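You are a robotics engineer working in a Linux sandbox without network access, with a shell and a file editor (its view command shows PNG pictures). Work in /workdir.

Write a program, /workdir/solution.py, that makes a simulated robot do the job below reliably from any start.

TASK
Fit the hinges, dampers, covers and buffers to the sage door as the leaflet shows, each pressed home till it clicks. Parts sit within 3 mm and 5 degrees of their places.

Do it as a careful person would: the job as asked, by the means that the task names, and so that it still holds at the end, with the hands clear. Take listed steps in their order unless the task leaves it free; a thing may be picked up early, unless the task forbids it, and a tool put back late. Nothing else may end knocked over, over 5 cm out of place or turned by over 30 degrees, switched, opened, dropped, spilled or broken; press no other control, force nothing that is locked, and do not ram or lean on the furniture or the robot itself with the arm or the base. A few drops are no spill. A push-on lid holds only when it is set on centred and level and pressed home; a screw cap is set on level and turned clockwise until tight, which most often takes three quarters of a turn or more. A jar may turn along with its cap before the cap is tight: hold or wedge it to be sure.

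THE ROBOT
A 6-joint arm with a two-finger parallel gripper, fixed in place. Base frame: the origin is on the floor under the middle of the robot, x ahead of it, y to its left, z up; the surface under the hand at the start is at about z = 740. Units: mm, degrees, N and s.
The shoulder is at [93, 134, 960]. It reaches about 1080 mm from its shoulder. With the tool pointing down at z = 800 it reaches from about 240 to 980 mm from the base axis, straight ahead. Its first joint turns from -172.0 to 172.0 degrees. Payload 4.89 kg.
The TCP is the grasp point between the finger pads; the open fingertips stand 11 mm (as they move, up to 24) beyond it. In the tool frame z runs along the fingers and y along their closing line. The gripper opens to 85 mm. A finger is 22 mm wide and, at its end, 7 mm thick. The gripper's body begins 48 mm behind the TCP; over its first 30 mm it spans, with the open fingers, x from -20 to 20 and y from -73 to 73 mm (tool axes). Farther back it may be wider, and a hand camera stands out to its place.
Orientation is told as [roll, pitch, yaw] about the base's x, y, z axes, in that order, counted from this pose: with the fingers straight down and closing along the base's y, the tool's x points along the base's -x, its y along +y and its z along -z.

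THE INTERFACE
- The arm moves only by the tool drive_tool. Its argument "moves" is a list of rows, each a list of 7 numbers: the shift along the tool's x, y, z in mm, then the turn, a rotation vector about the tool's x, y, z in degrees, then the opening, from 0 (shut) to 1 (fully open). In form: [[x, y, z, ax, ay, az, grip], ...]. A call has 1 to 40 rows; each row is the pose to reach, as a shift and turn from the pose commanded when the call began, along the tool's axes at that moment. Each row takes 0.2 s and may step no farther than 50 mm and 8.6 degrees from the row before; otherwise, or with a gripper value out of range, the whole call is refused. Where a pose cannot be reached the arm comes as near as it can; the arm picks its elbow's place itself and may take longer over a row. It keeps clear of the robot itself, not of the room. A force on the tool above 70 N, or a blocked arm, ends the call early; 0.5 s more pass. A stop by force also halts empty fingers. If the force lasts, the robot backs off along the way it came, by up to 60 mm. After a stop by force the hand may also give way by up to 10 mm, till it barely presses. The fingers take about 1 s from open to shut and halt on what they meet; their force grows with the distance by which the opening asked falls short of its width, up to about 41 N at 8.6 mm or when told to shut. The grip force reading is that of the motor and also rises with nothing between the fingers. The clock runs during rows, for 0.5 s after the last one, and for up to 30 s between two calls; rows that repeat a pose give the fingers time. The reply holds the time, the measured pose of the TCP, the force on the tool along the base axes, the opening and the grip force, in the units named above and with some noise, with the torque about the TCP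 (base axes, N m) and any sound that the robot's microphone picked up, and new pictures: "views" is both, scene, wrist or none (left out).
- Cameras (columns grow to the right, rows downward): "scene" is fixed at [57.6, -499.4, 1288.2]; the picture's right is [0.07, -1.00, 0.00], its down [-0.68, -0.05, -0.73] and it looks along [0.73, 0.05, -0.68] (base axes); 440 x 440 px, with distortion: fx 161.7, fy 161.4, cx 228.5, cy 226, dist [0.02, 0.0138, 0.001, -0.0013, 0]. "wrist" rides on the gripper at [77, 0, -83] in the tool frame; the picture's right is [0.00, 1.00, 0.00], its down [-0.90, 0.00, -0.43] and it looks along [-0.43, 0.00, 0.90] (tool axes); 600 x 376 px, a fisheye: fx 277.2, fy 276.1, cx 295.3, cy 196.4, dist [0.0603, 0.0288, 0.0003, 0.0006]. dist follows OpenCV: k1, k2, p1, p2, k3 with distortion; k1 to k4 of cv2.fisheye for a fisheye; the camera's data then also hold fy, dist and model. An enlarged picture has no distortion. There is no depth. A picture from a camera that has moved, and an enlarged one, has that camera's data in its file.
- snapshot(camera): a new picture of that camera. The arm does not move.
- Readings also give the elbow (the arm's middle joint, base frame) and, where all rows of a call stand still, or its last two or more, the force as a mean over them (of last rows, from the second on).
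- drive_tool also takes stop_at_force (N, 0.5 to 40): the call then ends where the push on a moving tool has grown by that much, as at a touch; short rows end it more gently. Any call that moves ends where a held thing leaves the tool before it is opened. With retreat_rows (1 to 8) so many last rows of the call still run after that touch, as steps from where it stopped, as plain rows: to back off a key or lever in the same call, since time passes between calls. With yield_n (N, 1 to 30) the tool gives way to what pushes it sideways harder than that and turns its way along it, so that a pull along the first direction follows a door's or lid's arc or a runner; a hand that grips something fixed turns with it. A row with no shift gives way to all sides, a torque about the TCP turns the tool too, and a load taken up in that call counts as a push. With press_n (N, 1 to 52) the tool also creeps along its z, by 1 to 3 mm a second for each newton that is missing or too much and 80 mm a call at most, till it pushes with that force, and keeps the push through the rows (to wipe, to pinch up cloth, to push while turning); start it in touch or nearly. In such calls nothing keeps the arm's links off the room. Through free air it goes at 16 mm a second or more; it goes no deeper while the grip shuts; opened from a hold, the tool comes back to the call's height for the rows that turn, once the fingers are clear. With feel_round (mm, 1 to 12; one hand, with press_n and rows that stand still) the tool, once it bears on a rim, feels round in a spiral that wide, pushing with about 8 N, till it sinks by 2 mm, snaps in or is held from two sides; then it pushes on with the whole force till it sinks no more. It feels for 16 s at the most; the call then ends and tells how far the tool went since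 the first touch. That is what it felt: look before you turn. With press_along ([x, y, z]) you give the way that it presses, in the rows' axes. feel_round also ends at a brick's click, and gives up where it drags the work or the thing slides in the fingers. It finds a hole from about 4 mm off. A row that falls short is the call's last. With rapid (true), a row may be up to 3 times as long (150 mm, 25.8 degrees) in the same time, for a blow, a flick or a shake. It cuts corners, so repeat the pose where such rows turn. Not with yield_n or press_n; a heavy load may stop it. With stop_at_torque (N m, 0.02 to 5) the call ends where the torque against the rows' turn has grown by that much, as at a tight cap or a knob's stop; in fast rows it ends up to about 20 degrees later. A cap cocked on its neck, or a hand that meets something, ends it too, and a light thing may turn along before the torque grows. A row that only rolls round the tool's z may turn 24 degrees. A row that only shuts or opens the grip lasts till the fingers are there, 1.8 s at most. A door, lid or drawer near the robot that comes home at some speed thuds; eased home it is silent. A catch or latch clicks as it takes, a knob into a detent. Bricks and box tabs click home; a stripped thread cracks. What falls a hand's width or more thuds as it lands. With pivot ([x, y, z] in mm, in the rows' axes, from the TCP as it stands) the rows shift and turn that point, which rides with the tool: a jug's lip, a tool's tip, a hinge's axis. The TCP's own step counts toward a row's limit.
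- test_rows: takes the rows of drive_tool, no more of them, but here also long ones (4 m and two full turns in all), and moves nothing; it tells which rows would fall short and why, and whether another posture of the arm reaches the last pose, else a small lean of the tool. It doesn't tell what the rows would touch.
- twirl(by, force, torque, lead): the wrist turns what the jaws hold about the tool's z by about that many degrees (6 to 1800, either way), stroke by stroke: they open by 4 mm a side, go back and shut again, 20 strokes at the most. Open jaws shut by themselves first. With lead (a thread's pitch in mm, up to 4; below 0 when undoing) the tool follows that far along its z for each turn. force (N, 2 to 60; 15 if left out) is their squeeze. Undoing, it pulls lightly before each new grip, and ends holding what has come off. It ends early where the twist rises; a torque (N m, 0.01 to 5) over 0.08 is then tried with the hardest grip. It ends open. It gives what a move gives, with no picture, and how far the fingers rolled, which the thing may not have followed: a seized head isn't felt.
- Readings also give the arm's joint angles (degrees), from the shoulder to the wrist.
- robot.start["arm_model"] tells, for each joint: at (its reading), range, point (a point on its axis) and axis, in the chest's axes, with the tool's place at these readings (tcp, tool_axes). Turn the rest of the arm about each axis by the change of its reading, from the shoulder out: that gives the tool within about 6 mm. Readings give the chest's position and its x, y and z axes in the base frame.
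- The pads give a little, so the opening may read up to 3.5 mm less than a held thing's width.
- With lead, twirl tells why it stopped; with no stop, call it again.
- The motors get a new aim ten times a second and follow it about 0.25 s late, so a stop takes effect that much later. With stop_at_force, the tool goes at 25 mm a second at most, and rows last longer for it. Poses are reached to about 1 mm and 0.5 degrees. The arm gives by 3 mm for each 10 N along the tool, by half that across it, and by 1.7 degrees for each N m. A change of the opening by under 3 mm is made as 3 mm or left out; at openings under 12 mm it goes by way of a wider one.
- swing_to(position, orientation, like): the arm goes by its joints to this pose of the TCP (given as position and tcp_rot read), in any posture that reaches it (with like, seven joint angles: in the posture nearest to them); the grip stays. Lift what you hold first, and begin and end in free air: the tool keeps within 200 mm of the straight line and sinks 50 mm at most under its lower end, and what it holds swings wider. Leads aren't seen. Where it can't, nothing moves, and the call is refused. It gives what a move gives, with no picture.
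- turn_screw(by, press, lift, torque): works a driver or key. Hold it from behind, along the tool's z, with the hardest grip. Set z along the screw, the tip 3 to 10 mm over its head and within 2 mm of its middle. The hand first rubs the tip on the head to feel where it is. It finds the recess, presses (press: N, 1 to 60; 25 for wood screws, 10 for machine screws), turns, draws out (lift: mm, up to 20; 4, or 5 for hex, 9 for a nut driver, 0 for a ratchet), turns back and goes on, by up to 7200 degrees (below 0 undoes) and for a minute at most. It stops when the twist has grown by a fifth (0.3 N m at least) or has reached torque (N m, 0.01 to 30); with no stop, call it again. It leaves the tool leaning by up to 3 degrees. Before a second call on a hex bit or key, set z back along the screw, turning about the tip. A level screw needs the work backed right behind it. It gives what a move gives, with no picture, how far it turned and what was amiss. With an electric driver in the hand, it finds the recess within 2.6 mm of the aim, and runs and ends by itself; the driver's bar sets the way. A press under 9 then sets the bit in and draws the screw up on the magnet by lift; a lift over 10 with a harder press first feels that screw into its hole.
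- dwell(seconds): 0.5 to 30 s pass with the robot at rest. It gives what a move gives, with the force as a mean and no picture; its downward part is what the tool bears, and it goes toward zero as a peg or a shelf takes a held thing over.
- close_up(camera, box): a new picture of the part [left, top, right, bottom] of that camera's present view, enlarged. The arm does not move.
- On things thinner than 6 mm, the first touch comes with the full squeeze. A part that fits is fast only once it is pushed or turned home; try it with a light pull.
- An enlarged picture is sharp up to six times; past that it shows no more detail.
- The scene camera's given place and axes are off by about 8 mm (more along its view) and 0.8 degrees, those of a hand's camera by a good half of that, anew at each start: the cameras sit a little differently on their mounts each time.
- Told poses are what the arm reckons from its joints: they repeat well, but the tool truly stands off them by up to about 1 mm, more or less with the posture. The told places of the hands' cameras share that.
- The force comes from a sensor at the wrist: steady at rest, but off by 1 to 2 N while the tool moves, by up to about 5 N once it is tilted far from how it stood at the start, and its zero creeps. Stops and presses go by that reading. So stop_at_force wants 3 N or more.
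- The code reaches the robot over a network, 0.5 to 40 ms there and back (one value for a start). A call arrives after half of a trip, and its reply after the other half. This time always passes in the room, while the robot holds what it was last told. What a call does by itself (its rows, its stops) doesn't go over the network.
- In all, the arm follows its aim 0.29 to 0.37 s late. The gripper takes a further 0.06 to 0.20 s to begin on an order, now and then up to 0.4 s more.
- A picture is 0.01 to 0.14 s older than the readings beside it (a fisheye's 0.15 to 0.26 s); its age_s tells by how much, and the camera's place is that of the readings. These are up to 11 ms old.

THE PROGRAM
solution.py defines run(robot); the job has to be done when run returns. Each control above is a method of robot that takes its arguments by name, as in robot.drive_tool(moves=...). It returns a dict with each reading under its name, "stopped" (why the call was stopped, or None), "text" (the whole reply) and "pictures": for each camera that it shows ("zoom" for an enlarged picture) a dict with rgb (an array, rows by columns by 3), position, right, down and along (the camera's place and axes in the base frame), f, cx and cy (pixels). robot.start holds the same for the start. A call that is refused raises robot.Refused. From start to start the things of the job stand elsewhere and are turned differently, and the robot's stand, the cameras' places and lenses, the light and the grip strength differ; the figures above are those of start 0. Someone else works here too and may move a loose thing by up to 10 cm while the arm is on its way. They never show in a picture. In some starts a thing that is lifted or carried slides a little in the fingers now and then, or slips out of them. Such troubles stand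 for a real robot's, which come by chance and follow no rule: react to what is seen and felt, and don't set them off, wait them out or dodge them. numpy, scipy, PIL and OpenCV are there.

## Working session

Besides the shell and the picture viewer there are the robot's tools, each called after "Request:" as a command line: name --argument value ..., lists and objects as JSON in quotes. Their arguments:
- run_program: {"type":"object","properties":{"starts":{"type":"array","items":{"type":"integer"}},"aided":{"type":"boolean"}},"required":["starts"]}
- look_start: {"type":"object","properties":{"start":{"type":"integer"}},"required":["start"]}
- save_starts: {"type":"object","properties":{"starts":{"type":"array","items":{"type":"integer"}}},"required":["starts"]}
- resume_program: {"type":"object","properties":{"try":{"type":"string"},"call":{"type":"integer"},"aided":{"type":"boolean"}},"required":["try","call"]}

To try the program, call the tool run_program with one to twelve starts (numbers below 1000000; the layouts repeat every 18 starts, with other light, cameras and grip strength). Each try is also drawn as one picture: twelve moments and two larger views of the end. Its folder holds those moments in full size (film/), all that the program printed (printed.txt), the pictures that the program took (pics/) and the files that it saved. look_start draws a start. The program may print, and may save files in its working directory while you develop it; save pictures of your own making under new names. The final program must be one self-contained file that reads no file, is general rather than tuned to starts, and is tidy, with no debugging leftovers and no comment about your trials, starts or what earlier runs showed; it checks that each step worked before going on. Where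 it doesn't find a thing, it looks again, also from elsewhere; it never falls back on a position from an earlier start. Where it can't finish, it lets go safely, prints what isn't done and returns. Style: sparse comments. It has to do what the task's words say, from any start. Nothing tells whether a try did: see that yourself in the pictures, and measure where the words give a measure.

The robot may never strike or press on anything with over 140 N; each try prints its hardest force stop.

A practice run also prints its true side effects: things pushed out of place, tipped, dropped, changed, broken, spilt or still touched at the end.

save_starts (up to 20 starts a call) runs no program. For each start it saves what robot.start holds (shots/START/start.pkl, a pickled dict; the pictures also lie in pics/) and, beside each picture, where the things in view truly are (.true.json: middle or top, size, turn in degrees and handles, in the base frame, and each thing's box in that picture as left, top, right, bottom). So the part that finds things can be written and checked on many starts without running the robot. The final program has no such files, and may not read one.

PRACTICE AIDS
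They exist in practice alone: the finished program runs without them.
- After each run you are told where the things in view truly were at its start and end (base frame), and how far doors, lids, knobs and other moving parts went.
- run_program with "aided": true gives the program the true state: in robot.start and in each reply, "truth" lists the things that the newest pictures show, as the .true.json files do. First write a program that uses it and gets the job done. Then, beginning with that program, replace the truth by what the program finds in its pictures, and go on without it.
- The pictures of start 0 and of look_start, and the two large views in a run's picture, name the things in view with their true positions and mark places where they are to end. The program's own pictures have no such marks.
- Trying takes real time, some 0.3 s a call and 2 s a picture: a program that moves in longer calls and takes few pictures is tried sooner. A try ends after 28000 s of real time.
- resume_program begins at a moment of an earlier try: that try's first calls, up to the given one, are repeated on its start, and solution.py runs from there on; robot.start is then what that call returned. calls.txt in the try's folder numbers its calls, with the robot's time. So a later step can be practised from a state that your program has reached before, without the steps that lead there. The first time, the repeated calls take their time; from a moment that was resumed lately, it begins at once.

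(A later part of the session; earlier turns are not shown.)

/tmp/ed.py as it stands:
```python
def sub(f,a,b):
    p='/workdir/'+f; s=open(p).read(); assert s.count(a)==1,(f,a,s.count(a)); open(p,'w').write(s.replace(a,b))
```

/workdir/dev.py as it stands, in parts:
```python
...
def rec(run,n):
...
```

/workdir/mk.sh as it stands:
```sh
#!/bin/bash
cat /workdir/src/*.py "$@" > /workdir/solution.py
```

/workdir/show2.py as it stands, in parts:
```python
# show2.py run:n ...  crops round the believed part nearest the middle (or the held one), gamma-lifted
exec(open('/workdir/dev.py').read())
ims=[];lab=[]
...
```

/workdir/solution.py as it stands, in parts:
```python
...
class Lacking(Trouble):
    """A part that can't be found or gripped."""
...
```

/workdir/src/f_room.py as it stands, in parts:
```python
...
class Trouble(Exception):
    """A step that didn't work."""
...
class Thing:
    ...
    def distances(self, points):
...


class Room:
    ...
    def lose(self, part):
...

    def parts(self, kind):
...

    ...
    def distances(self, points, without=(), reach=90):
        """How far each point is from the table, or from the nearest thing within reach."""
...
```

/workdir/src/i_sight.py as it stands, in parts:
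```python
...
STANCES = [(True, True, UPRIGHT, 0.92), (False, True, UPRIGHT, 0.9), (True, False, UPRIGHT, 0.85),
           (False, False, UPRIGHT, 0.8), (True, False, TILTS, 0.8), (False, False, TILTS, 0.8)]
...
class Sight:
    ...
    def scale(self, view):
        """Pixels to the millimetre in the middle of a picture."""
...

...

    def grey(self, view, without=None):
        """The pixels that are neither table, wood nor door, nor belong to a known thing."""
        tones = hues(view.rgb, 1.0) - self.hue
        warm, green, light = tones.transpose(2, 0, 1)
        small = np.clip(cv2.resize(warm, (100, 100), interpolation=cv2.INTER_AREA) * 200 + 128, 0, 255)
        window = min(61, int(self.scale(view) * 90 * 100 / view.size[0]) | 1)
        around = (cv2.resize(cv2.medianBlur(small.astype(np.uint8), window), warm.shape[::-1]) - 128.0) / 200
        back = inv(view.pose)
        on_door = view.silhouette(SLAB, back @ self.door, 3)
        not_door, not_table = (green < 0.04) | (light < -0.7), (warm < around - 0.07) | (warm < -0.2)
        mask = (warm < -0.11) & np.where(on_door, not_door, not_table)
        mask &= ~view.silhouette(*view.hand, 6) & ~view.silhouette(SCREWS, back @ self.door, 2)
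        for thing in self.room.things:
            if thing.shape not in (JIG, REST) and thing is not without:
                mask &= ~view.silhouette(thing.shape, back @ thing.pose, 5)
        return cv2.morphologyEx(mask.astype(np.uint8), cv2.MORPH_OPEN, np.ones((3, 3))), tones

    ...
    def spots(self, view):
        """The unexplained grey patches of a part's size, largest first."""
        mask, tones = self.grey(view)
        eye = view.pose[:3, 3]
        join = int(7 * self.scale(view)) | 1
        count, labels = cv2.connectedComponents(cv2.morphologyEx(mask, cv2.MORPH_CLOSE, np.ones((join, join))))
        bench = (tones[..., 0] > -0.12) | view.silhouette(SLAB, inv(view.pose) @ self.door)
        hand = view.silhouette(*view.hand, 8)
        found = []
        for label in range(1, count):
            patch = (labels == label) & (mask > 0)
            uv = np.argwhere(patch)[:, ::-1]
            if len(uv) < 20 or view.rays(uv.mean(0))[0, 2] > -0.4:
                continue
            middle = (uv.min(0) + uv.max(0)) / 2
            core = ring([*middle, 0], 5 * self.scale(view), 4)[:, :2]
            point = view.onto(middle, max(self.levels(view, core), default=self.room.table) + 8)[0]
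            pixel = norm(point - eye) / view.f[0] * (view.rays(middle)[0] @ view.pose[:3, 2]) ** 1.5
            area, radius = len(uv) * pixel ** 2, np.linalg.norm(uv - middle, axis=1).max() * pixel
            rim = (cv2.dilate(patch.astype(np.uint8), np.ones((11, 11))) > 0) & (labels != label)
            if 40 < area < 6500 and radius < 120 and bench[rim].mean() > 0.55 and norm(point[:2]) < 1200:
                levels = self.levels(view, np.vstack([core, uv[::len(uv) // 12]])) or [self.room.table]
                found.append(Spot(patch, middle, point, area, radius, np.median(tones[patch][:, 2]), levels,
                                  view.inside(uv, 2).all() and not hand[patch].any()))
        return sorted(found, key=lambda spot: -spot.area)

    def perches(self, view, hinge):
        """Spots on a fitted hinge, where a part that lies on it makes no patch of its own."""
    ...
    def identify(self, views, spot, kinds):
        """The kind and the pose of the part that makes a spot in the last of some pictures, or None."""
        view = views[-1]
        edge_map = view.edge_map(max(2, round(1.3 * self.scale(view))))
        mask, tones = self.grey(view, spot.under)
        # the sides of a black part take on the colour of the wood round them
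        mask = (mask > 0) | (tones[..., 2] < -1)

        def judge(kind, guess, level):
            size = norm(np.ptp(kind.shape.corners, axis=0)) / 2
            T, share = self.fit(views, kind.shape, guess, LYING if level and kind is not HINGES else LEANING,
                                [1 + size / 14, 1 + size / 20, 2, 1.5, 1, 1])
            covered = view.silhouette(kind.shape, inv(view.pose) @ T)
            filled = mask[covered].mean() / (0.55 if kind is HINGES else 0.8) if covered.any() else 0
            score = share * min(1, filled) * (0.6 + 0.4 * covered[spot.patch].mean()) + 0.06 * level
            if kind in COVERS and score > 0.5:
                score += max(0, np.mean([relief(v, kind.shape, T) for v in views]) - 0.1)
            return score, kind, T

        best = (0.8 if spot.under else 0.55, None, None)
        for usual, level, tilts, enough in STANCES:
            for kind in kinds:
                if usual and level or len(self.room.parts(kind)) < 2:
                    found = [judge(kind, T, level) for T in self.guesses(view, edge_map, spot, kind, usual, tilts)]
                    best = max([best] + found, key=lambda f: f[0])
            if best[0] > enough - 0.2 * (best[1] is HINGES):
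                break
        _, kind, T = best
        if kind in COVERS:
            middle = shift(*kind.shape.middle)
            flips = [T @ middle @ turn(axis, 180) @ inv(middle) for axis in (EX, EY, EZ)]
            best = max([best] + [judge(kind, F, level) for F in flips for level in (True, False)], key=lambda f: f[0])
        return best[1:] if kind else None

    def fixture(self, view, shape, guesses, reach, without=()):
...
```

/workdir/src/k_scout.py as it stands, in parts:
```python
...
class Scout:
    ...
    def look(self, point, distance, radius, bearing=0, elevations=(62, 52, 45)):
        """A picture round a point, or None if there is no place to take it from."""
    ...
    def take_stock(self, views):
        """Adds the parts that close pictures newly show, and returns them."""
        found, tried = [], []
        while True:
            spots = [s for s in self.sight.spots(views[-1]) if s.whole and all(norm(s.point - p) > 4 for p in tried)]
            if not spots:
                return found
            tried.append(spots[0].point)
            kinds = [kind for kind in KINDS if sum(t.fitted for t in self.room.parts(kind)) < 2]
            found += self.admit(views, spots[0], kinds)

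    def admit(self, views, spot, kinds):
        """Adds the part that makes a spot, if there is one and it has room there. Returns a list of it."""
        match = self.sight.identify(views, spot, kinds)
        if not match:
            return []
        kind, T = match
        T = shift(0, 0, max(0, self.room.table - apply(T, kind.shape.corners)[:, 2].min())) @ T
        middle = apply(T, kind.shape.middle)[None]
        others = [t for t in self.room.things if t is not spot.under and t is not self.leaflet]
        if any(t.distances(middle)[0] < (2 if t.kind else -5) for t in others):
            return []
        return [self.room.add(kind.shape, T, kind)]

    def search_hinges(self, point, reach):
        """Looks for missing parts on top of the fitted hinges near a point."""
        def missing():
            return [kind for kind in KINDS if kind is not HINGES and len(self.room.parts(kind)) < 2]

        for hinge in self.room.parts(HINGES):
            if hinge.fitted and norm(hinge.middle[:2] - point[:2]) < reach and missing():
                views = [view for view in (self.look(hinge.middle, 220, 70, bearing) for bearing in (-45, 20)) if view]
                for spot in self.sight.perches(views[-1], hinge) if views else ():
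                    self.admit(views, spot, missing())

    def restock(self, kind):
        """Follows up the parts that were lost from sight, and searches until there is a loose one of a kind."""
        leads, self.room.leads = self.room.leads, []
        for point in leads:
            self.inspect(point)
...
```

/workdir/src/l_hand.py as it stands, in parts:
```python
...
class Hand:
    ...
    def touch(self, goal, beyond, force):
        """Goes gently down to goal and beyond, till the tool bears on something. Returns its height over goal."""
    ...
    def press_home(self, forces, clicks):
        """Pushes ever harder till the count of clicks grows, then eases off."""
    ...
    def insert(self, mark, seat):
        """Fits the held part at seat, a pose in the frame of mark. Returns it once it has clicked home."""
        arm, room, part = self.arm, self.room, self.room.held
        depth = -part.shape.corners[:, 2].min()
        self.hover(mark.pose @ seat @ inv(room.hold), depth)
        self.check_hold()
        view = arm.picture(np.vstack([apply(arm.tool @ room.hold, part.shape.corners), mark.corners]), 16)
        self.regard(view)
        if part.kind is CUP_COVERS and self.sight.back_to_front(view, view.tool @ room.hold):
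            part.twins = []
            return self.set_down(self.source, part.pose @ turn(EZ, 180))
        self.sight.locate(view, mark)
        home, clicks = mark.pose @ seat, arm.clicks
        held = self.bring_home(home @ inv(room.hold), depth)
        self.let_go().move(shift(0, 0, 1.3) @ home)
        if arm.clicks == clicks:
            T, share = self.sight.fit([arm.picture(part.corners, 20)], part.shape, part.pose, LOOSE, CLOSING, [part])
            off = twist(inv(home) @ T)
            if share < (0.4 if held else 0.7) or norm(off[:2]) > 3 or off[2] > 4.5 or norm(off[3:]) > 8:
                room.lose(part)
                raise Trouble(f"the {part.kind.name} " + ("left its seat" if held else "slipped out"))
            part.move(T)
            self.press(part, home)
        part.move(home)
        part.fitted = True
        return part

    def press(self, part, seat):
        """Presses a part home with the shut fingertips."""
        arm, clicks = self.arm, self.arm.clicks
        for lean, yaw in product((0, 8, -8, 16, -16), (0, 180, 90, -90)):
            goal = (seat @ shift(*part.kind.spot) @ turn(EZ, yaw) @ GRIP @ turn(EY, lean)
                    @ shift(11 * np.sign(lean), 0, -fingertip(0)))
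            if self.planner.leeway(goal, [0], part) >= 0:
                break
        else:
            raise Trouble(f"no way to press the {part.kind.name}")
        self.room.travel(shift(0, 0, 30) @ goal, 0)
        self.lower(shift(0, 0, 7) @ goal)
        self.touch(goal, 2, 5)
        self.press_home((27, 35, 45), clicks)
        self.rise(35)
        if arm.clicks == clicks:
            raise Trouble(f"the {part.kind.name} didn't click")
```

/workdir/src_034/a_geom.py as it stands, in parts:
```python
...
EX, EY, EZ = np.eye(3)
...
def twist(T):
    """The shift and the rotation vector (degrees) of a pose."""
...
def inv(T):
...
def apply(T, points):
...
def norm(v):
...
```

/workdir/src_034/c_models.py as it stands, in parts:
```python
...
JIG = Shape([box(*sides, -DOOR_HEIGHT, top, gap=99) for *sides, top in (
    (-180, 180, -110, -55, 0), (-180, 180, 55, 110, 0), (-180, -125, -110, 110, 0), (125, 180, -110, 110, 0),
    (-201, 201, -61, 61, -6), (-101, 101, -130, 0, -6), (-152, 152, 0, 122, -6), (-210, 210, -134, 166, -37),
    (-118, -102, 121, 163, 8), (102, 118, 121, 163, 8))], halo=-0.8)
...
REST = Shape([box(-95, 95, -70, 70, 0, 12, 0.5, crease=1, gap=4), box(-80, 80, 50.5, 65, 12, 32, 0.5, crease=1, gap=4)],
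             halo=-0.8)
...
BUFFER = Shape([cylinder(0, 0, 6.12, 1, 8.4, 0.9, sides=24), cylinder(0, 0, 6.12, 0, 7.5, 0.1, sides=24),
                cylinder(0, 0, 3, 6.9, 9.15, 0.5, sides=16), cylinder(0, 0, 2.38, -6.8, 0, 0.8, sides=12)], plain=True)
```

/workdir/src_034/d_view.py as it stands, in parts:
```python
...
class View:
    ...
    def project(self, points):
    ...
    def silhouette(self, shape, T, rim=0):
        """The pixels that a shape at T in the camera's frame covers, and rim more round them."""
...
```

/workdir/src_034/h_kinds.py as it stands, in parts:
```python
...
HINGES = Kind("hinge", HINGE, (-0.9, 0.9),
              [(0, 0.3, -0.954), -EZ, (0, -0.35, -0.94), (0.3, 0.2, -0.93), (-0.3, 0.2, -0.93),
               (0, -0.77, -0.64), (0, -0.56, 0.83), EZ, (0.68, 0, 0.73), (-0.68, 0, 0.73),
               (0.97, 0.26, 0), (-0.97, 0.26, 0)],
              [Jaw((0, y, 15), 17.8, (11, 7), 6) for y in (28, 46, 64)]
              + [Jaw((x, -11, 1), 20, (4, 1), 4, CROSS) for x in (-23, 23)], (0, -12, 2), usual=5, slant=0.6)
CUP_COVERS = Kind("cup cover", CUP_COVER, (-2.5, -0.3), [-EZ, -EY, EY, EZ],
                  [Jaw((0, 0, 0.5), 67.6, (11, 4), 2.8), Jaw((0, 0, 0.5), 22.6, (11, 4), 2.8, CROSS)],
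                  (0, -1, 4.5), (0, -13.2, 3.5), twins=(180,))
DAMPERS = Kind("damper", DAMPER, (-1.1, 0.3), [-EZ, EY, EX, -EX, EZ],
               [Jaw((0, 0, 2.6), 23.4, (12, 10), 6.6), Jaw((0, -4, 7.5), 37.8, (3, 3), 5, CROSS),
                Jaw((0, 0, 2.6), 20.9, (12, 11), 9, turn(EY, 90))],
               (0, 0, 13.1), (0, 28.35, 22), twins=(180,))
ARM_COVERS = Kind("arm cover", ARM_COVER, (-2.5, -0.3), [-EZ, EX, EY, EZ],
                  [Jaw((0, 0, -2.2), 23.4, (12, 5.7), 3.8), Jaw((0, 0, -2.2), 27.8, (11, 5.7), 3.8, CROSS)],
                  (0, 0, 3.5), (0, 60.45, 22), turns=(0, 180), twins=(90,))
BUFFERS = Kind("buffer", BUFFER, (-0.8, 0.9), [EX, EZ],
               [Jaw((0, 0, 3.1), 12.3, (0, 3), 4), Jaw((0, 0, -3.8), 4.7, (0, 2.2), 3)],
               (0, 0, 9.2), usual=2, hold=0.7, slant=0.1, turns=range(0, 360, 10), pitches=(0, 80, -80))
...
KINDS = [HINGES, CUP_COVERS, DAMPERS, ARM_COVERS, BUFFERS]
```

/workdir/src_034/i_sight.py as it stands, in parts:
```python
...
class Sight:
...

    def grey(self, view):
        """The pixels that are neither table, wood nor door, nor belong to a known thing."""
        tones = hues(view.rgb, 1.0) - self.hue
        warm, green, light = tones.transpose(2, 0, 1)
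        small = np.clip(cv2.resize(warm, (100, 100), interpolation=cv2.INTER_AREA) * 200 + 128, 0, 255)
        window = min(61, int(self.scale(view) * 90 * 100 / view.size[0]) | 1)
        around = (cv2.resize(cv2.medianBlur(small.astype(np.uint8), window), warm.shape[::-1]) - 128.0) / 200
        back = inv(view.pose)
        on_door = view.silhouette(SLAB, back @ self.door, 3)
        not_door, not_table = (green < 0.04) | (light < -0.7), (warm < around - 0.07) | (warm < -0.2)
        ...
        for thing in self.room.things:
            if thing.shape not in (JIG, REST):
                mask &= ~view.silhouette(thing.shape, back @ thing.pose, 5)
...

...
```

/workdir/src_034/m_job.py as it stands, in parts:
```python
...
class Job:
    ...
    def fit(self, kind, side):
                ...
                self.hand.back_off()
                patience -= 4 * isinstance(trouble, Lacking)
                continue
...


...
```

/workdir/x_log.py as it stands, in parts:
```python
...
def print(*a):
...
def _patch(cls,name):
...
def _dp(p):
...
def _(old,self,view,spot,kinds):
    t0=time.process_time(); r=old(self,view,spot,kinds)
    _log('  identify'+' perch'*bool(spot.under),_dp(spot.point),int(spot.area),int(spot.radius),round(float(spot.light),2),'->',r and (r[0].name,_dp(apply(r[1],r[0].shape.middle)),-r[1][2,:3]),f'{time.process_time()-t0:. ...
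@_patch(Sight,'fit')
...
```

```bash
cd /workdir; export OMP_NUM_THREADS=1; cp -r src src_035; cat > /tmp/e1.py <<'E'
exec(open('/tmp/ed.py').read())
sub('src/i_sight.py','''        """The kind and the pose of the part that makes a spot in the last of some pictures, or None."""
        view = views[-1]
        edge_map = view.edge_map(max(2, round(1.3 * self.scale(view))))
        mask, tones = self.grey(view, spot.under)
        # the sides of a black part take on the colour of the wood round them
        mask = (mask > 0) | (tones[..., 2] < -1)
''','''        """The score, kind and pose of the part that best explains a spot in the last of some pictures."""
        view = views[-1]
        edge_map = view.edge_map(max(2, round(1.3 * self.scale(view))))
        mask, tones = self.grey(view)
        # the sides of a black part take on the colour of the wood round them; on a hinge, colour tells nothing
        mask = (mask > 0) | (tones[..., 2] < -1) | bool(spot.under)
''')
sub('src/i_sight.py','''        best = (0.8 if spot.under else 0.55, None, None)
        for usual, level, tilts, enough in STANCES:
''','''        best = (0.65 if spot.under else 0.55, None, None)
        for usual, level, tilts, enough in STANCES[::2] if spot.under else STANCES:
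''')
sub('src/i_sight.py',"        return best[1:] if kind else None\n","        return best\n")
sub('src/i_sight.py',"    def grey(self, view, without=None):","    def grey(self, view):")
sub('src/i_sight.py',"            if thing.shape not in (JIG, REST) and thing is not without:","            if thing.shape not in (JIG, REST):")
sub('src/i_sight.py','''            if 40 < area < 6500 and radius < 120 and bench[rim].mean() > 0.55 and norm(point[:2]) < 1200:
''','''            reachable = norm(point[:2]) < 1200 and norm((point - self.arm.kin.base)[:2]) > 200
            if reachable and 40 < area < 6500 and radius < 120 and bench[rim].mean() > 0.55:
''')
sub('src/k_scout.py','''            found += self.admit(views, spots[0], kinds)

    def admit(self, views, spot, kinds):
        """Adds the part that makes a spot, if there is one and it has room there. Returns a list of it."""
        match = self.sight.identify(views, spot, kinds)
        if not match:
            return []
        kind, T = match
''','''            _, kind, T = self.sight.identify(views, spots[0], kinds)
            found += self.admit(kind, T)

    def admit(self, kind, T, under=None):
        """Adds a part that was made out at T, if it has room there. Returns a list of it."""
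        if not kind:
            return []
''')
sub('src/k_scout.py',"if t is not spot.under and","if t is not under and")
sub('src/k_scout.py','''        def missing():
            return [kind for kind in KINDS if kind is not HINGES and len(self.room.parts(kind)) < 2]

        for hinge in self.room.parts(HINGES):
            if hinge.fitted and norm(hinge.middle[:2] - point[:2]) < reach and missing():
                views = [view for view in (self.look(hinge.middle, 220, 70, bearing) for bearing in (-45, 20)) if view]
                for spot in self.sight.perches(views[-1], hinge) if views else ():
                    self.admit(views, spot, missing())
''','''        for hinge in self.room.parts(HINGES):
            missing = [kind for kind in (CUP_COVERS, DAMPERS, ARM_COVERS) if len(self.room.parts(kind)) < 2]
            if hinge.fitted and norm(hinge.middle[:2] - point[:2]) < reach and missing:
                views = [view for view in (self.look(hinge.middle, 220, 70, bearing) for bearing in (-45, 20)) if view]
                spots = self.sight.perches(views[-1], hinge) if views else ()
                matches = [self.sight.identify(views, spot, missing) for spot in spots]
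                for _, kind, T in sorted(matches, key=lambda match: -match[0]):
                    if self.admit(kind, T, hinge):
                        break
''')
sub('src/h_kinds.py','BUFFER, (-0.8, 0.9), [EX, EZ],','BUFFER, (-0.8, 0.9), [EX, EZ, -EZ],')
sub('src/l_hand.py','''        if arm.clicks == clicks:
            raise Trouble(f"the {part.kind.name} didn't click")''','''        if arm.clicks == clicks:
            self.room.lose(part)
            raise Trouble(f"the {part.kind.name} didn't click")''')
sub('src/m_job.py',"patience -= 4 * isinstance","patience -= 6 * isinstance")
sub('x_log.py',"'->',r and (r[0].name,_dp(apply(r[1],r[0].shape.middle)),-r[1][2,:3]),","'->',r[1] and (round(float(r[0]),2),r[1].name,_dp(apply(r[2],r[1].shape.middle)),-r[2][2,:3]),")
E
python /tmp/e1.py; cat > /tmp/p5.py <<'E'
exec(open('/workdir/dev.py').read())
exec(open('/workdir/src/i_sight.py').read().replace("(0.65 if spot.under","(0.3 if spot.under"))
def two(run,a,b):
    va,_,_=rec(run,a); v,room,S=rec(run,b); return [va,v],room,S
L=[('035_start301',61),('035_start301',76),('035_start303',74),('035_start303',92),('035_start302',56),('035_start303',60),('035_start300',38),('035_start300',56),('035_start300',65),('035_start301',39),('035_start301',50),('035_start301',57),('035_start302',44),('035_start302',60),('035_start302',71),('035_start303',51),('035_start303',64),('035_start303',153),('035_start303',94),('035_start301',74),('035_start300',95),('035_start302',98)]
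for run,b in L[int(sys.argv[1])::2]:
    vs,room,S=two(run,b-1,b); D=inv(vs[-1].d['door'])
    h=min(room.parts(HINGES),key=lambda t:norm(vs[-1].project(t.middle)[0]-vs[-1].size/2))
    room.things=[t for t in room.things if not t.kind or t.fitted]
    kinds=[k for k in KINDS[1:4] if len(room.parts(k))<2]
    t0=time.time(); ms=sorted((S.identify(vs,sp,kinds) for sp in S.perches(vs[-1],h)),key=lambda m:-m[0])
    ms=[m for m in ms if m[1] and not any(t.distances(apply(m[2],m[1].shape.middle)[None])[0]<(2 if t.kind else -5) for t in room.things if t is not h)]
    print(run,b,len(kinds),[(round(float(m[0]),2),m[1].name,twist(inv(h.pose)@m[2]).round(0)) for m in ms[:1]],f'{time.time()-t0:.0f}s',flush=True)
E
python /tmp/p5.py 0 > /tmp/o0 & python /tmp/p5.py 1 > /tmp/o1; wait; cat /tmp/o0 /tmp/o1; sed -n 383,410p runs/035_start303/log.txt | cut -c1-200
```

```text
035_start301 61 2 [(0.9, 'damper', array([-0., 36., 24.,  6., -0.,  0.]))] 10s
035_start303 74 2 [(0.77, 'damper', array([ 0., 25., 23., -5., -0., -0.]))] 16s
035_start302 56 3 [(1.01, 'cup cover', array([  4., -15.,   5.,   0.,  -0.,  -0.]))] 21s
035_start300 38 3 [(0.54, 'cup cover', array([  -2.,  -10.,    6.,    2., -174.,   40.]))] 25s
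035_start300 65 2 [(0.4, 'damper', array([-1., 60., 31.,  0.,  0., 96.]))] 14s
035_start301 50 3 [(0.42, 'arm cover', array([-3., 61., 23.,  0., -0., -0.]))] 20s
035_start302 44 3 [(0.5, 'cup cover', array([   4.,  -11.,   19., -175.,    6.,  -37.]))] 24s
035_start302 71 2 [(0.49, 'arm cover', array([  3., -15.,  17., -14., -25.,  86.]))] 16s
035_start303 64 3 [(0.46, 'arm cover', array([  -0.,   57.,   27.,   -2.,    5., -179.]))] 20s
035_start303 94 2 [(0.44, 'damper', array([  4.,  -9.,  10.,   0.,   0., 179.]))] 15s
035_start300 95 1 [(0.87, 'arm cover', array([  -1.,   59.,   16.,    0., -155.,   -0.]))] 10s
035_start301 76 2 [(0.87, 'damper', array([-0., 36., 23.,  6., -0.,  0.]))] 10s
035_start303 92 2 [(0.78, 'damper', array([ 0., 25., 23., -5., -0., -0.]))] 15s
035_start303 60 3 [(1.05, 'cup cover', array([ -4., -12.,   5.,   0.,  -0.,   0.]))] 21s
035_start300 56 3 [(0.5, 'arm cover', array([  -0.,   57.,   27.,   -1.,    3., -180.]))] 21s
035_start301 39 3 [(0.44, 'cup cover', array([  -3.,  -11.,    0.,    1.,  -32., -177.]))] 22s
035_start301 57 2 [(0.4, 'damper', array([   6.,   -8.,   10.,   -0.,   -0., -180.]))] 15s
035_start302 60 3 [(0.43, 'arm cover', array([-5., 60., 23.,  0., -0.,  0.]))] 23s
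035_start303 51 3 [(0.48, 'arm cover', array([  1.,  -9.,  11.,   1.,  -0., -90.]))] 24s
035_start303 153 2 [(0.43, 'damper', array([  5.,  -8.,  10.,  -0.,   0., 179.]))] 15s
035_start301 74 2 [(0.43, 'arm cover', array([  -4.,   63.,   23.,   -0.,   -0., -180.]))] 15s
035_start302 98 1 [(0.96, 'arm cover', array([ 1., 60., 21., -0., 25., -0.]))] 11s
[1378.0 c675 v174] DROP buffer at [141.8 -83.4  24. ]
[1382.3 c678 v174] !!! right buffer: test drop
[1385.0 c680 v174] inspect [142.1 -83.5   8. ]
[1389.7 c684 v176]   identify [140.8 -82.2   8. ] 144 7 0.27 -> ('buffer', array([142. , -83.1,  13. ]), array([-0.02, -0.  ,  1.  ])) 0.6s
[1389.7 c684 v176] search hinges [142.1 -83.5   8. ] 100
[1389.7 c684 v176] pick turn buffer [142.  -83.1  13. ] cost 49 w 12.3 open 32 lean 79/10 [13.04 15.55 -5.05]
[1404.9 c686 v177]   fit BUFFER [-0.25 -0.41 -1.72  1.67 -1.31 -0.08] 1.0
[1412.5 c691 v177]   picked True width 12.0 35.5 [-0.34  0.    0.42 -0.    0.07  0.  ]
[1412.5 c691 v177] set down [-0.   6.2 20.5]
[1423.6 c695 v177]   touch -0.63 lat [-0.23  0.05] True
[1426.2 c697 v177] pick fit buffer [0.  0.  0.2] cost 171 w 12.3 open 32 lean 10/80 [13.02 15.51 15.81]
[1430.8 c700 v178]   fit BUFFER [-0.29  0.24  0.76  0.3   0.35  0.  ] 0.76
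[1435.8 c703 v178]   touch -0.2 lat [ 0.26 -0.14] True
[1435.8 c703 v178]   fit BUFFER [-0.01  0.01 -0.31  0.05  0.06  0.  ] 0.76
[1439.8 c706 v178]   picked True width 12.0 35.5 [ 0.52 -0.   -0.3  -0.    0.3  -0.  ]
[1444.9 c708 v179]   in hand [-0.2   0.13 -0.01 -0.   -0.03 -0.03] 0.68 free [-0.2   0.12 -0.01 -0.   -0.06 -0.04] 0.68
[1444.9 c708 v179]   took [-0.2   0.13 -0.01 -0.   -0.03 -0.03]
[1444.9 c708 v179]   fit BUFFER_HOLE [-1.14 -0.88  0.    0.   -0.    0.  ] 1.0
[1444.9 c708 v179]   fit BUFFER_HOLE [ 0.25  0.04 -0.    0.   -0.    0.  ] 1.0
[1449.9 c711 v179]   touch 1.49 lat [-0.33 -0.18] True
[1451.5 c712 v179]   push 16 [-0.33 -0.28  1.19] F [ 3.08  1.32 13.7 ] w 12.0
[1453.2 c713 v179]   push 23 [-0.33 -0.58  1.09] F [ 4.05  1.28 21.1 ] w 12.0
[1454.8 c714 v179]   push 29 [-0.03 -0.88  0.89] F [ 4.85  1.18 27.27] w 12.0
[1456.5 c715 v179]   push 2 [ 0.07 -0.58  2.49] F [0.8  2.22 8.44] w 12.0
[1459.3 c718 v180]   fit BUFFER [-0.31 -1.22  0.37  0.19 -0.06  0.07] 1.0
[1459.3 c718 v180] press buffer
[1466.5 c722 v180]   touch 7.0 lat [0.34 0.63] True
[1468.1 c723 v180]   push 27 [1.05 2.13 6.  ] F [-1.88 -0.07 20.57] w 0.0
```

```bash
cd /workdir; export OMP_NUM_THREADS=1; cat > /tmp/e2.py <<'E'
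exec(open('/tmp/ed.py').read())
sub('src/i_sight.py','''        # the sides of a black part take on the colour of the wood round them; on a hinge, colour tells nothing
        mask = (mask > 0) | (tones[..., 2] < -1) | bool(spot.under)
''','''        # the sides of a black part take on the colour of the wood round them
        mask = (mask > 0) | (tones[..., 2] < -1)
        if spot.under:
            mask = ~self.covered(view, [t for t in self.room.things if t.kind and t is not spot.under])
''')
sub('src/i_sight.py','''        for thing in self.room.things:
            if thing.shape not in (JIG, REST):
                mask &= ~view.silhouette(thing.shape, back @ thing.pose, 5)
''','''        mask &= ~self.covered(view, [t for t in self.room.things if t.shape not in (JIG, REST)])
''')
sub('src/i_sight.py','''    def grey(self, view):''','''    def covered(self, view, things):
        mask = np.zeros(view.size[::-1], bool)
        for thing in things:
            mask |= view.silhouette(thing.shape, inv(view.pose) @ thing.pose, 5)
        return mask

    def grey(self, view):''')
sub('src/l_hand.py','''        self.touch(goal, 2, 5)
        self.press_home((27, 35, 45), clicks)
''','''        if self.touch(goal, 2, 5) < 5.5:
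            self.press_home((27, 35, 45), clicks)
''')
E
python /tmp/e2.py; python /tmp/p5.py 0 > /tmp/o0 & python /tmp/p5.py 1 > /tmp/o1; wait; cat /tmp/o0 /tmp/o1; cat > /tmp/p6.py <<'E'
exec(open('/workdir/dev.py').read())
def two(run,a,b):
    va,_,_=rec(run,a); v,room,S=rec(run,b); return [va,v],room,S
vs,room,S=two('035_start303',175,176); D=inv(vs[-1].d['door'])
for sp in S.spots(vs[-1]):
    r=S.identify(vs,sp,[BUFFERS]); print(r[0],r[1] and (apply(D@r[2],BUFFER.middle),-r[2][2,:3]))
E
python /tmp/p6.py; grep -h -A3 "press " runs/03[345]*/log.txt | grep touch | awk '{print $(NF-4), $(NF-3), $(NF-2),$(NF-5)}' | head -0; grep -h -A2 "\] press " runs/03[345]*/log.txt | grep -o "touch [-0-9.]*" | awk '{print int($2+0.5)}' | sort -n | uniq -c
```

```text
035_start301 61 2 [(0.9, 'damper', array([-0., 36., 24.,  6., -0.,  0.]))] 15s
035_start303 74 2 [(0.77, 'damper', array([ 0., 25., 23., -5., -0., -0.]))] 25s
035_start302 56 3 [(1.01, 'cup cover', array([  4., -15.,   5.,   0.,  -0.,  -0.]))] 35s
035_start300 38 3 [(0.54, 'cup cover', array([  -2.,  -10.,    6.,    2., -174.,   40.]))] 39s
035_start300 65 2 [(0.4, 'damper', array([-1., 60., 31.,  0.,  0., 96.]))] 26s
035_start301 50 3 [(0.42, 'arm cover', array([-3., 61., 23.,  0., -0., -0.]))] 38s
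035_start302 44 3 [(0.5, 'cup cover', array([   4.,  -11.,   19., -175.,    6.,  -37.]))] 39s
035_start302 71 2 [(0.45, 'arm cover', array([  -4.,   62.,   23.,   -0.,    0., -180.]))] 23s
035_start303 64 3 [(0.46, 'arm cover', array([  -0.,   57.,   27.,   -2.,    5., -179.]))] 44s
035_start303 94 2 [(0.43, 'arm cover', array([-1., 57., 26.,  2.,  4.,  1.]))] 29s
035_start300 95 1 [] 12s
035_start301 76 2 [(0.87, 'damper', array([-0., 36., 23.,  6., -0.,  0.]))] 16s
035_start303 92 2 [(0.78, 'damper', array([ 0., 25., 23., -5., -0., -0.]))] 24s
035_start303 60 3 [(1.05, 'cup cover', array([ -4., -12.,   5.,   0.,  -0.,   0.]))] 33s
035_start300 56 3 [(0.5, 'arm cover', array([  -0.,   57.,   27.,   -1.,    3., -180.]))] 40s
035_start301 39 3 [(0.44, 'cup cover', array([  -3.,  -11.,    0.,    1.,  -32., -177.]))] 38s
035_start301 57 2 [(0.37, 'arm cover', array([  -4.,   63.,   23.,   -0.,   -0., -180.]))] 24s
035_start302 60 3 [(0.43, 'arm cover', array([-5., 60., 23.,  0., -0.,  0.]))] 38s
035_start303 51 3 [(0.48, 'arm cover', array([  1.,  -9.,  11.,   1.,  -0., -90.]))] 35s
035_start303 153 2 [(0.39, 'arm cover', array([  -1.,   63.,   23.,   -0.,   -0., -179.]))] 32s
035_start301 74 2 [(0.43, 'arm cover', array([  -4.,   63.,   23.,   -0.,   -0., -180.]))] 29s
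035_start302 98 1 [] 13s
1.06 (array([142.03, -83.21,   7.94]), array([-0.,  0., -1.]))
     16 1
      5 2
     14 7
```

```bash
cd /workdir; cat >> x_drop2.py <<'E'
@_patch(Job,'attempt')
def _(old,self,kind,side):
    if self.arm.reply['t']>2000: raise Lacking('test: out of time')
    return old(self,kind,side)
E
./mk.sh x_log.py x_drop2.py; python -c "import ast;ast.parse(open('solution.py').read())"; awk 'length>120' src/*.py
```

```text
(no output)
```

Request:
run_program --starts '[301,303,304,305]' --aided true

```text
start 301: the program ran to its end; ended at 775 s after 450 calls; force stops 0; side effects: none; picture: runs/036_start301/film.png
truly, at the start (base frame, mm): press-in hinge middle [518.0, 374.0, 753.0], turned 167.0 degrees; press-in hinge middle [530.0, 516.0, 753.0], turned 36.0 degrees; cup cover middle [752.0, -354.0, 744.0], turned -105.0 degrees; cup cover middle [850.0, -191.0, 744.0], turned 66.0 degrees; hinge damper middle [812.0, -280.0, 750.0], turned 154.0 degrees; hinge damper middle [424.0, -47.0, 750.0], turned -21.0 degrees; arm cover middle [541.0, -248.0, 745.0], turned -24.0 degrees; arm cover middle [523.0, -74.0, 745.0], turned 165.0 degrees; door buffer middle [807.0, 438.0, 746.0], turned 125.0 degrees; door buffer middle [785.0, 482.0, 746.0], turned -87.0 degrees
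truly, at the end (base frame, mm): press-in hinge middle [801.0, 40.0, 793.0], turned -90.0 degrees; press-in hinge middle [801.0, 260.0, 793.0], turned -90.0 degrees; cup cover middle [760.0, 260.0, 790.0], turned -91.0 degrees; cup cover middle [760.0, 40.0, 790.0], turned -90.0 degrees; hinge damper middle [797.0, 260.0, 811.0], turned -90.0 degrees; hinge damper middle [797.0, 40.0, 811.0], turned -90.0 degrees; arm cover middle [833.0, 260.0, 806.0], turned 90.0 degrees; arm cover middle [833.0, 40.0, 806.0], turned 91.0 degrees; door buffer middle [600.0, 300.0, 787.0], turned -136.0 degrees; door buffer middle [600.0, 0.0, 787.0], turned -50.0 degrees; bored sage door middle [685.0, 150.0, 776.0], turned -90.0 degrees
left hinge: test drop
right hinge: test drop
right cup cover: the cup cover slipped out
back to front
right damper: test drop
left buffer: the buffer slipped out
all parts are fitted

start 303: the program ran to its end; ended at 891 s after 482 calls; force stops 0; side effects: none; picture: runs/036_start303/film.png
truly, at the start (base frame, mm): press-in hinge middle [677.0, 275.0, 762.0], turned 127.0 degrees; press-in hinge middle [567.0, 304.0, 753.0], turned -176.0 degrees; cup cover middle [807.0, -341.0, 744.0], turned -6.0 degrees; cup cover middle [478.0, -206.0, 744.0], turned 94.0 degrees; hinge damper middle [750.0, -271.0, 750.0], turned 174.0 degrees; hinge damper middle [843.0, -437.0, 750.0], turned 133.0 degrees; arm cover middle [625.0, -230.0, 745.0], turned 170.0 degrees; arm cover middle [775.0, -481.0, 745.0], turned -7.0 degrees; door buffer middle [541.0, -67.0, 746.0], turned -26.0 degrees; bored sage door middle [735.0, 0.0, 776.0], turned -90.0 degrees
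truly, at the end (base frame, mm): press-in hinge middle [852.0, -110.0, 793.0], turned -90.0 degrees; press-in hinge middle [851.0, 110.0, 793.0], turned -90.0 degrees; cup cover middle [810.0, 110.0, 790.0], turned -90.0 degrees; cup cover middle [811.0, -110.0, 790.0], turned -90.0 degrees; hinge damper middle [847.0, 110.0, 811.0], turned -90.0 degrees; hinge damper middle [848.0, -110.0, 811.0], turned -90.0 degrees; arm cover middle [884.0, -110.0, 806.0], turned 90.0 degrees; arm cover middle [883.0, 110.0, 806.0], turned -90.0 degrees; door buffer middle [651.0, -150.0, 787.0], turned -140.0 degrees; door buffer middle [650.0, 150.0, 787.0], turned 53.0 degrees; bored sage door middle [735.0, 0.0, 776.0], turned -90.0 degrees
left hinge: test drop
left cup cover: test drop
right cup cover: the cup cover has shifted in the fingers
left damper: test drop
right buffer: test drop
all parts are fitted

start 304: the program ran to its end; ended at 695 s after 404 calls; force stops 0; side effects: none; picture: runs/036_start304/film.png
truly, at the start (base frame, mm): press-in hinge middle [601.0, 473.0, 753.0], turned -147.0 degrees; press-in hinge middle [866.0, 493.0, 753.0], turned -165.0 degrees; cup cover middle [628.0, -234.0, 744.0], turned 91.0 degrees; cup cover middle [961.0, -110.0, 744.0], turned -36.0 degrees; hinge damper middle [743.0, -200.0, 750.0], turned -173.0 degrees; hinge damper middle [741.0, -258.0, 750.0], turned -15.0 degrees; arm cover middle [865.0, -107.0, 745.0], turned 141.0 degrees; arm cover middle [665.0, -115.0, 745.0], turned 167.0 degrees; door buffer middle [670.0, 650.0, 746.0], turned -63.0 degrees; door buffer middle [560.0, 107.0, 746.0], turned -146.0 degrees; bored sage door middle [735.0, 150.0, 776.0], turned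 -90.0 degrees; hinge rest middle [747.0, 483.0, 756.0], turned -92.0 degrees
truly, at the end (base frame, mm): press-in hinge middle [851.0, 261.0, 793.0], turned -90.0 degrees; press-in hinge middle [851.0, 41.0, 793.0], turned -90.0 degrees; cup cover middle [810.0, 41.0, 790.0], turned -90.0 degrees; cup cover middle [810.0, 261.0, 790.0], turned -90.0 degrees; hinge damper middle [847.0, 41.0, 811.0], turned -89.0 degrees; hinge damper middle [847.0, 261.0, 811.0], turned -91.0 degrees; arm cover middle [883.0, 261.0, 806.0], turned 90.0 degrees; arm cover middle [883.0, 41.0, 806.0], turned 90.0 degrees; door buffer middle [650.0, 301.0, 787.0], turned 78.0 degrees; door buffer middle [650.0, 1.0, 787.0], turned 154.0 degrees; bored sage door middle [735.0, 151.0, 776.0], turned -90.0 degrees; hinge leaflet middle [1034.0, 191.0, 873.0], turned -101.0 degrees
left cup cover: test drop
right cup cover: test drop
left arm cover: test drop
right arm cover: the arm cover isn't where it was
right buffer: test drop
all parts are fitted

start 305: the program ran to its end; ended at 1003 s after 541 calls; force stops 0; side effects: none; picture: runs/036_start305/film.png
truly, at the start (base frame, mm): press-in hinge middle [782.0, 410.0, 768.0], turned 118.0 degrees; press-in hinge middle [559.0, 408.0, 753.0], turned -83.0 degrees; cup cover middle [791.0, -423.0, 744.0], turned -70.0 degrees; cup cover middle [537.0, -466.0, 744.0], turned -68.0 degrees; hinge damper middle [835.0, -349.0, 750.0], turned -157.0 degrees; hinge damper middle [703.0, -246.0, 750.0], turned 20.0 degrees; arm cover middle [887.0, -263.0, 745.0], turned 158.0 degrees; arm cover middle [615.0, -260.0, 745.0], turned -175.0 degrees; door buffer middle [637.0, 448.0, 746.0], turned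 99.0 degrees; door buffer middle [878.0, 233.0, 746.0], turned 62.0 degrees
truly, at the end (base frame, mm): press-in hinge middle [801.0, 110.0, 793.0], turned -90.0 degrees; press-in hinge middle [800.0, -110.0, 793.0], turned -90.0 degrees; cup cover middle [759.0, -110.0, 790.0], turned -90.0 degrees; cup cover middle [760.0, 110.0, 790.0], turned -89.0 degrees; hinge damper middle [797.0, 110.0, 811.0], turned -90.0 degrees; hinge damper middle [796.0, -110.0, 811.0], turned -90.0 degrees; arm cover middle [832.0, -110.0, 806.0], turned 89.0 degrees; arm cover middle [833.0, 110.0, 806.0], turned 91.0 degrees; door buffer middle [599.0, -149.0, 787.0], turned 10.0 degrees; door buffer middle [600.0, 151.0, 787.0], turned 94.0 degrees; bored sage door middle [685.0, 1.0, 776.0], turned -90.0 degrees
left hinge: test drop
right cup cover: test drop
left damper: test drop
right arm cover: test drop
left buffer: the buffer slipped out
left buffer: the buffer has shifted in the fingers
right buffer: test drop
all parts are fitted
```

```bash
cd /workdir; cp -r src src_036; ./mk.sh x_log.py; rm -f runs/035_start30*/v[2-9]*.pkl; df -h . | tail -1
```

```text
/dev/vda        252G   18G   65G  21% /
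```

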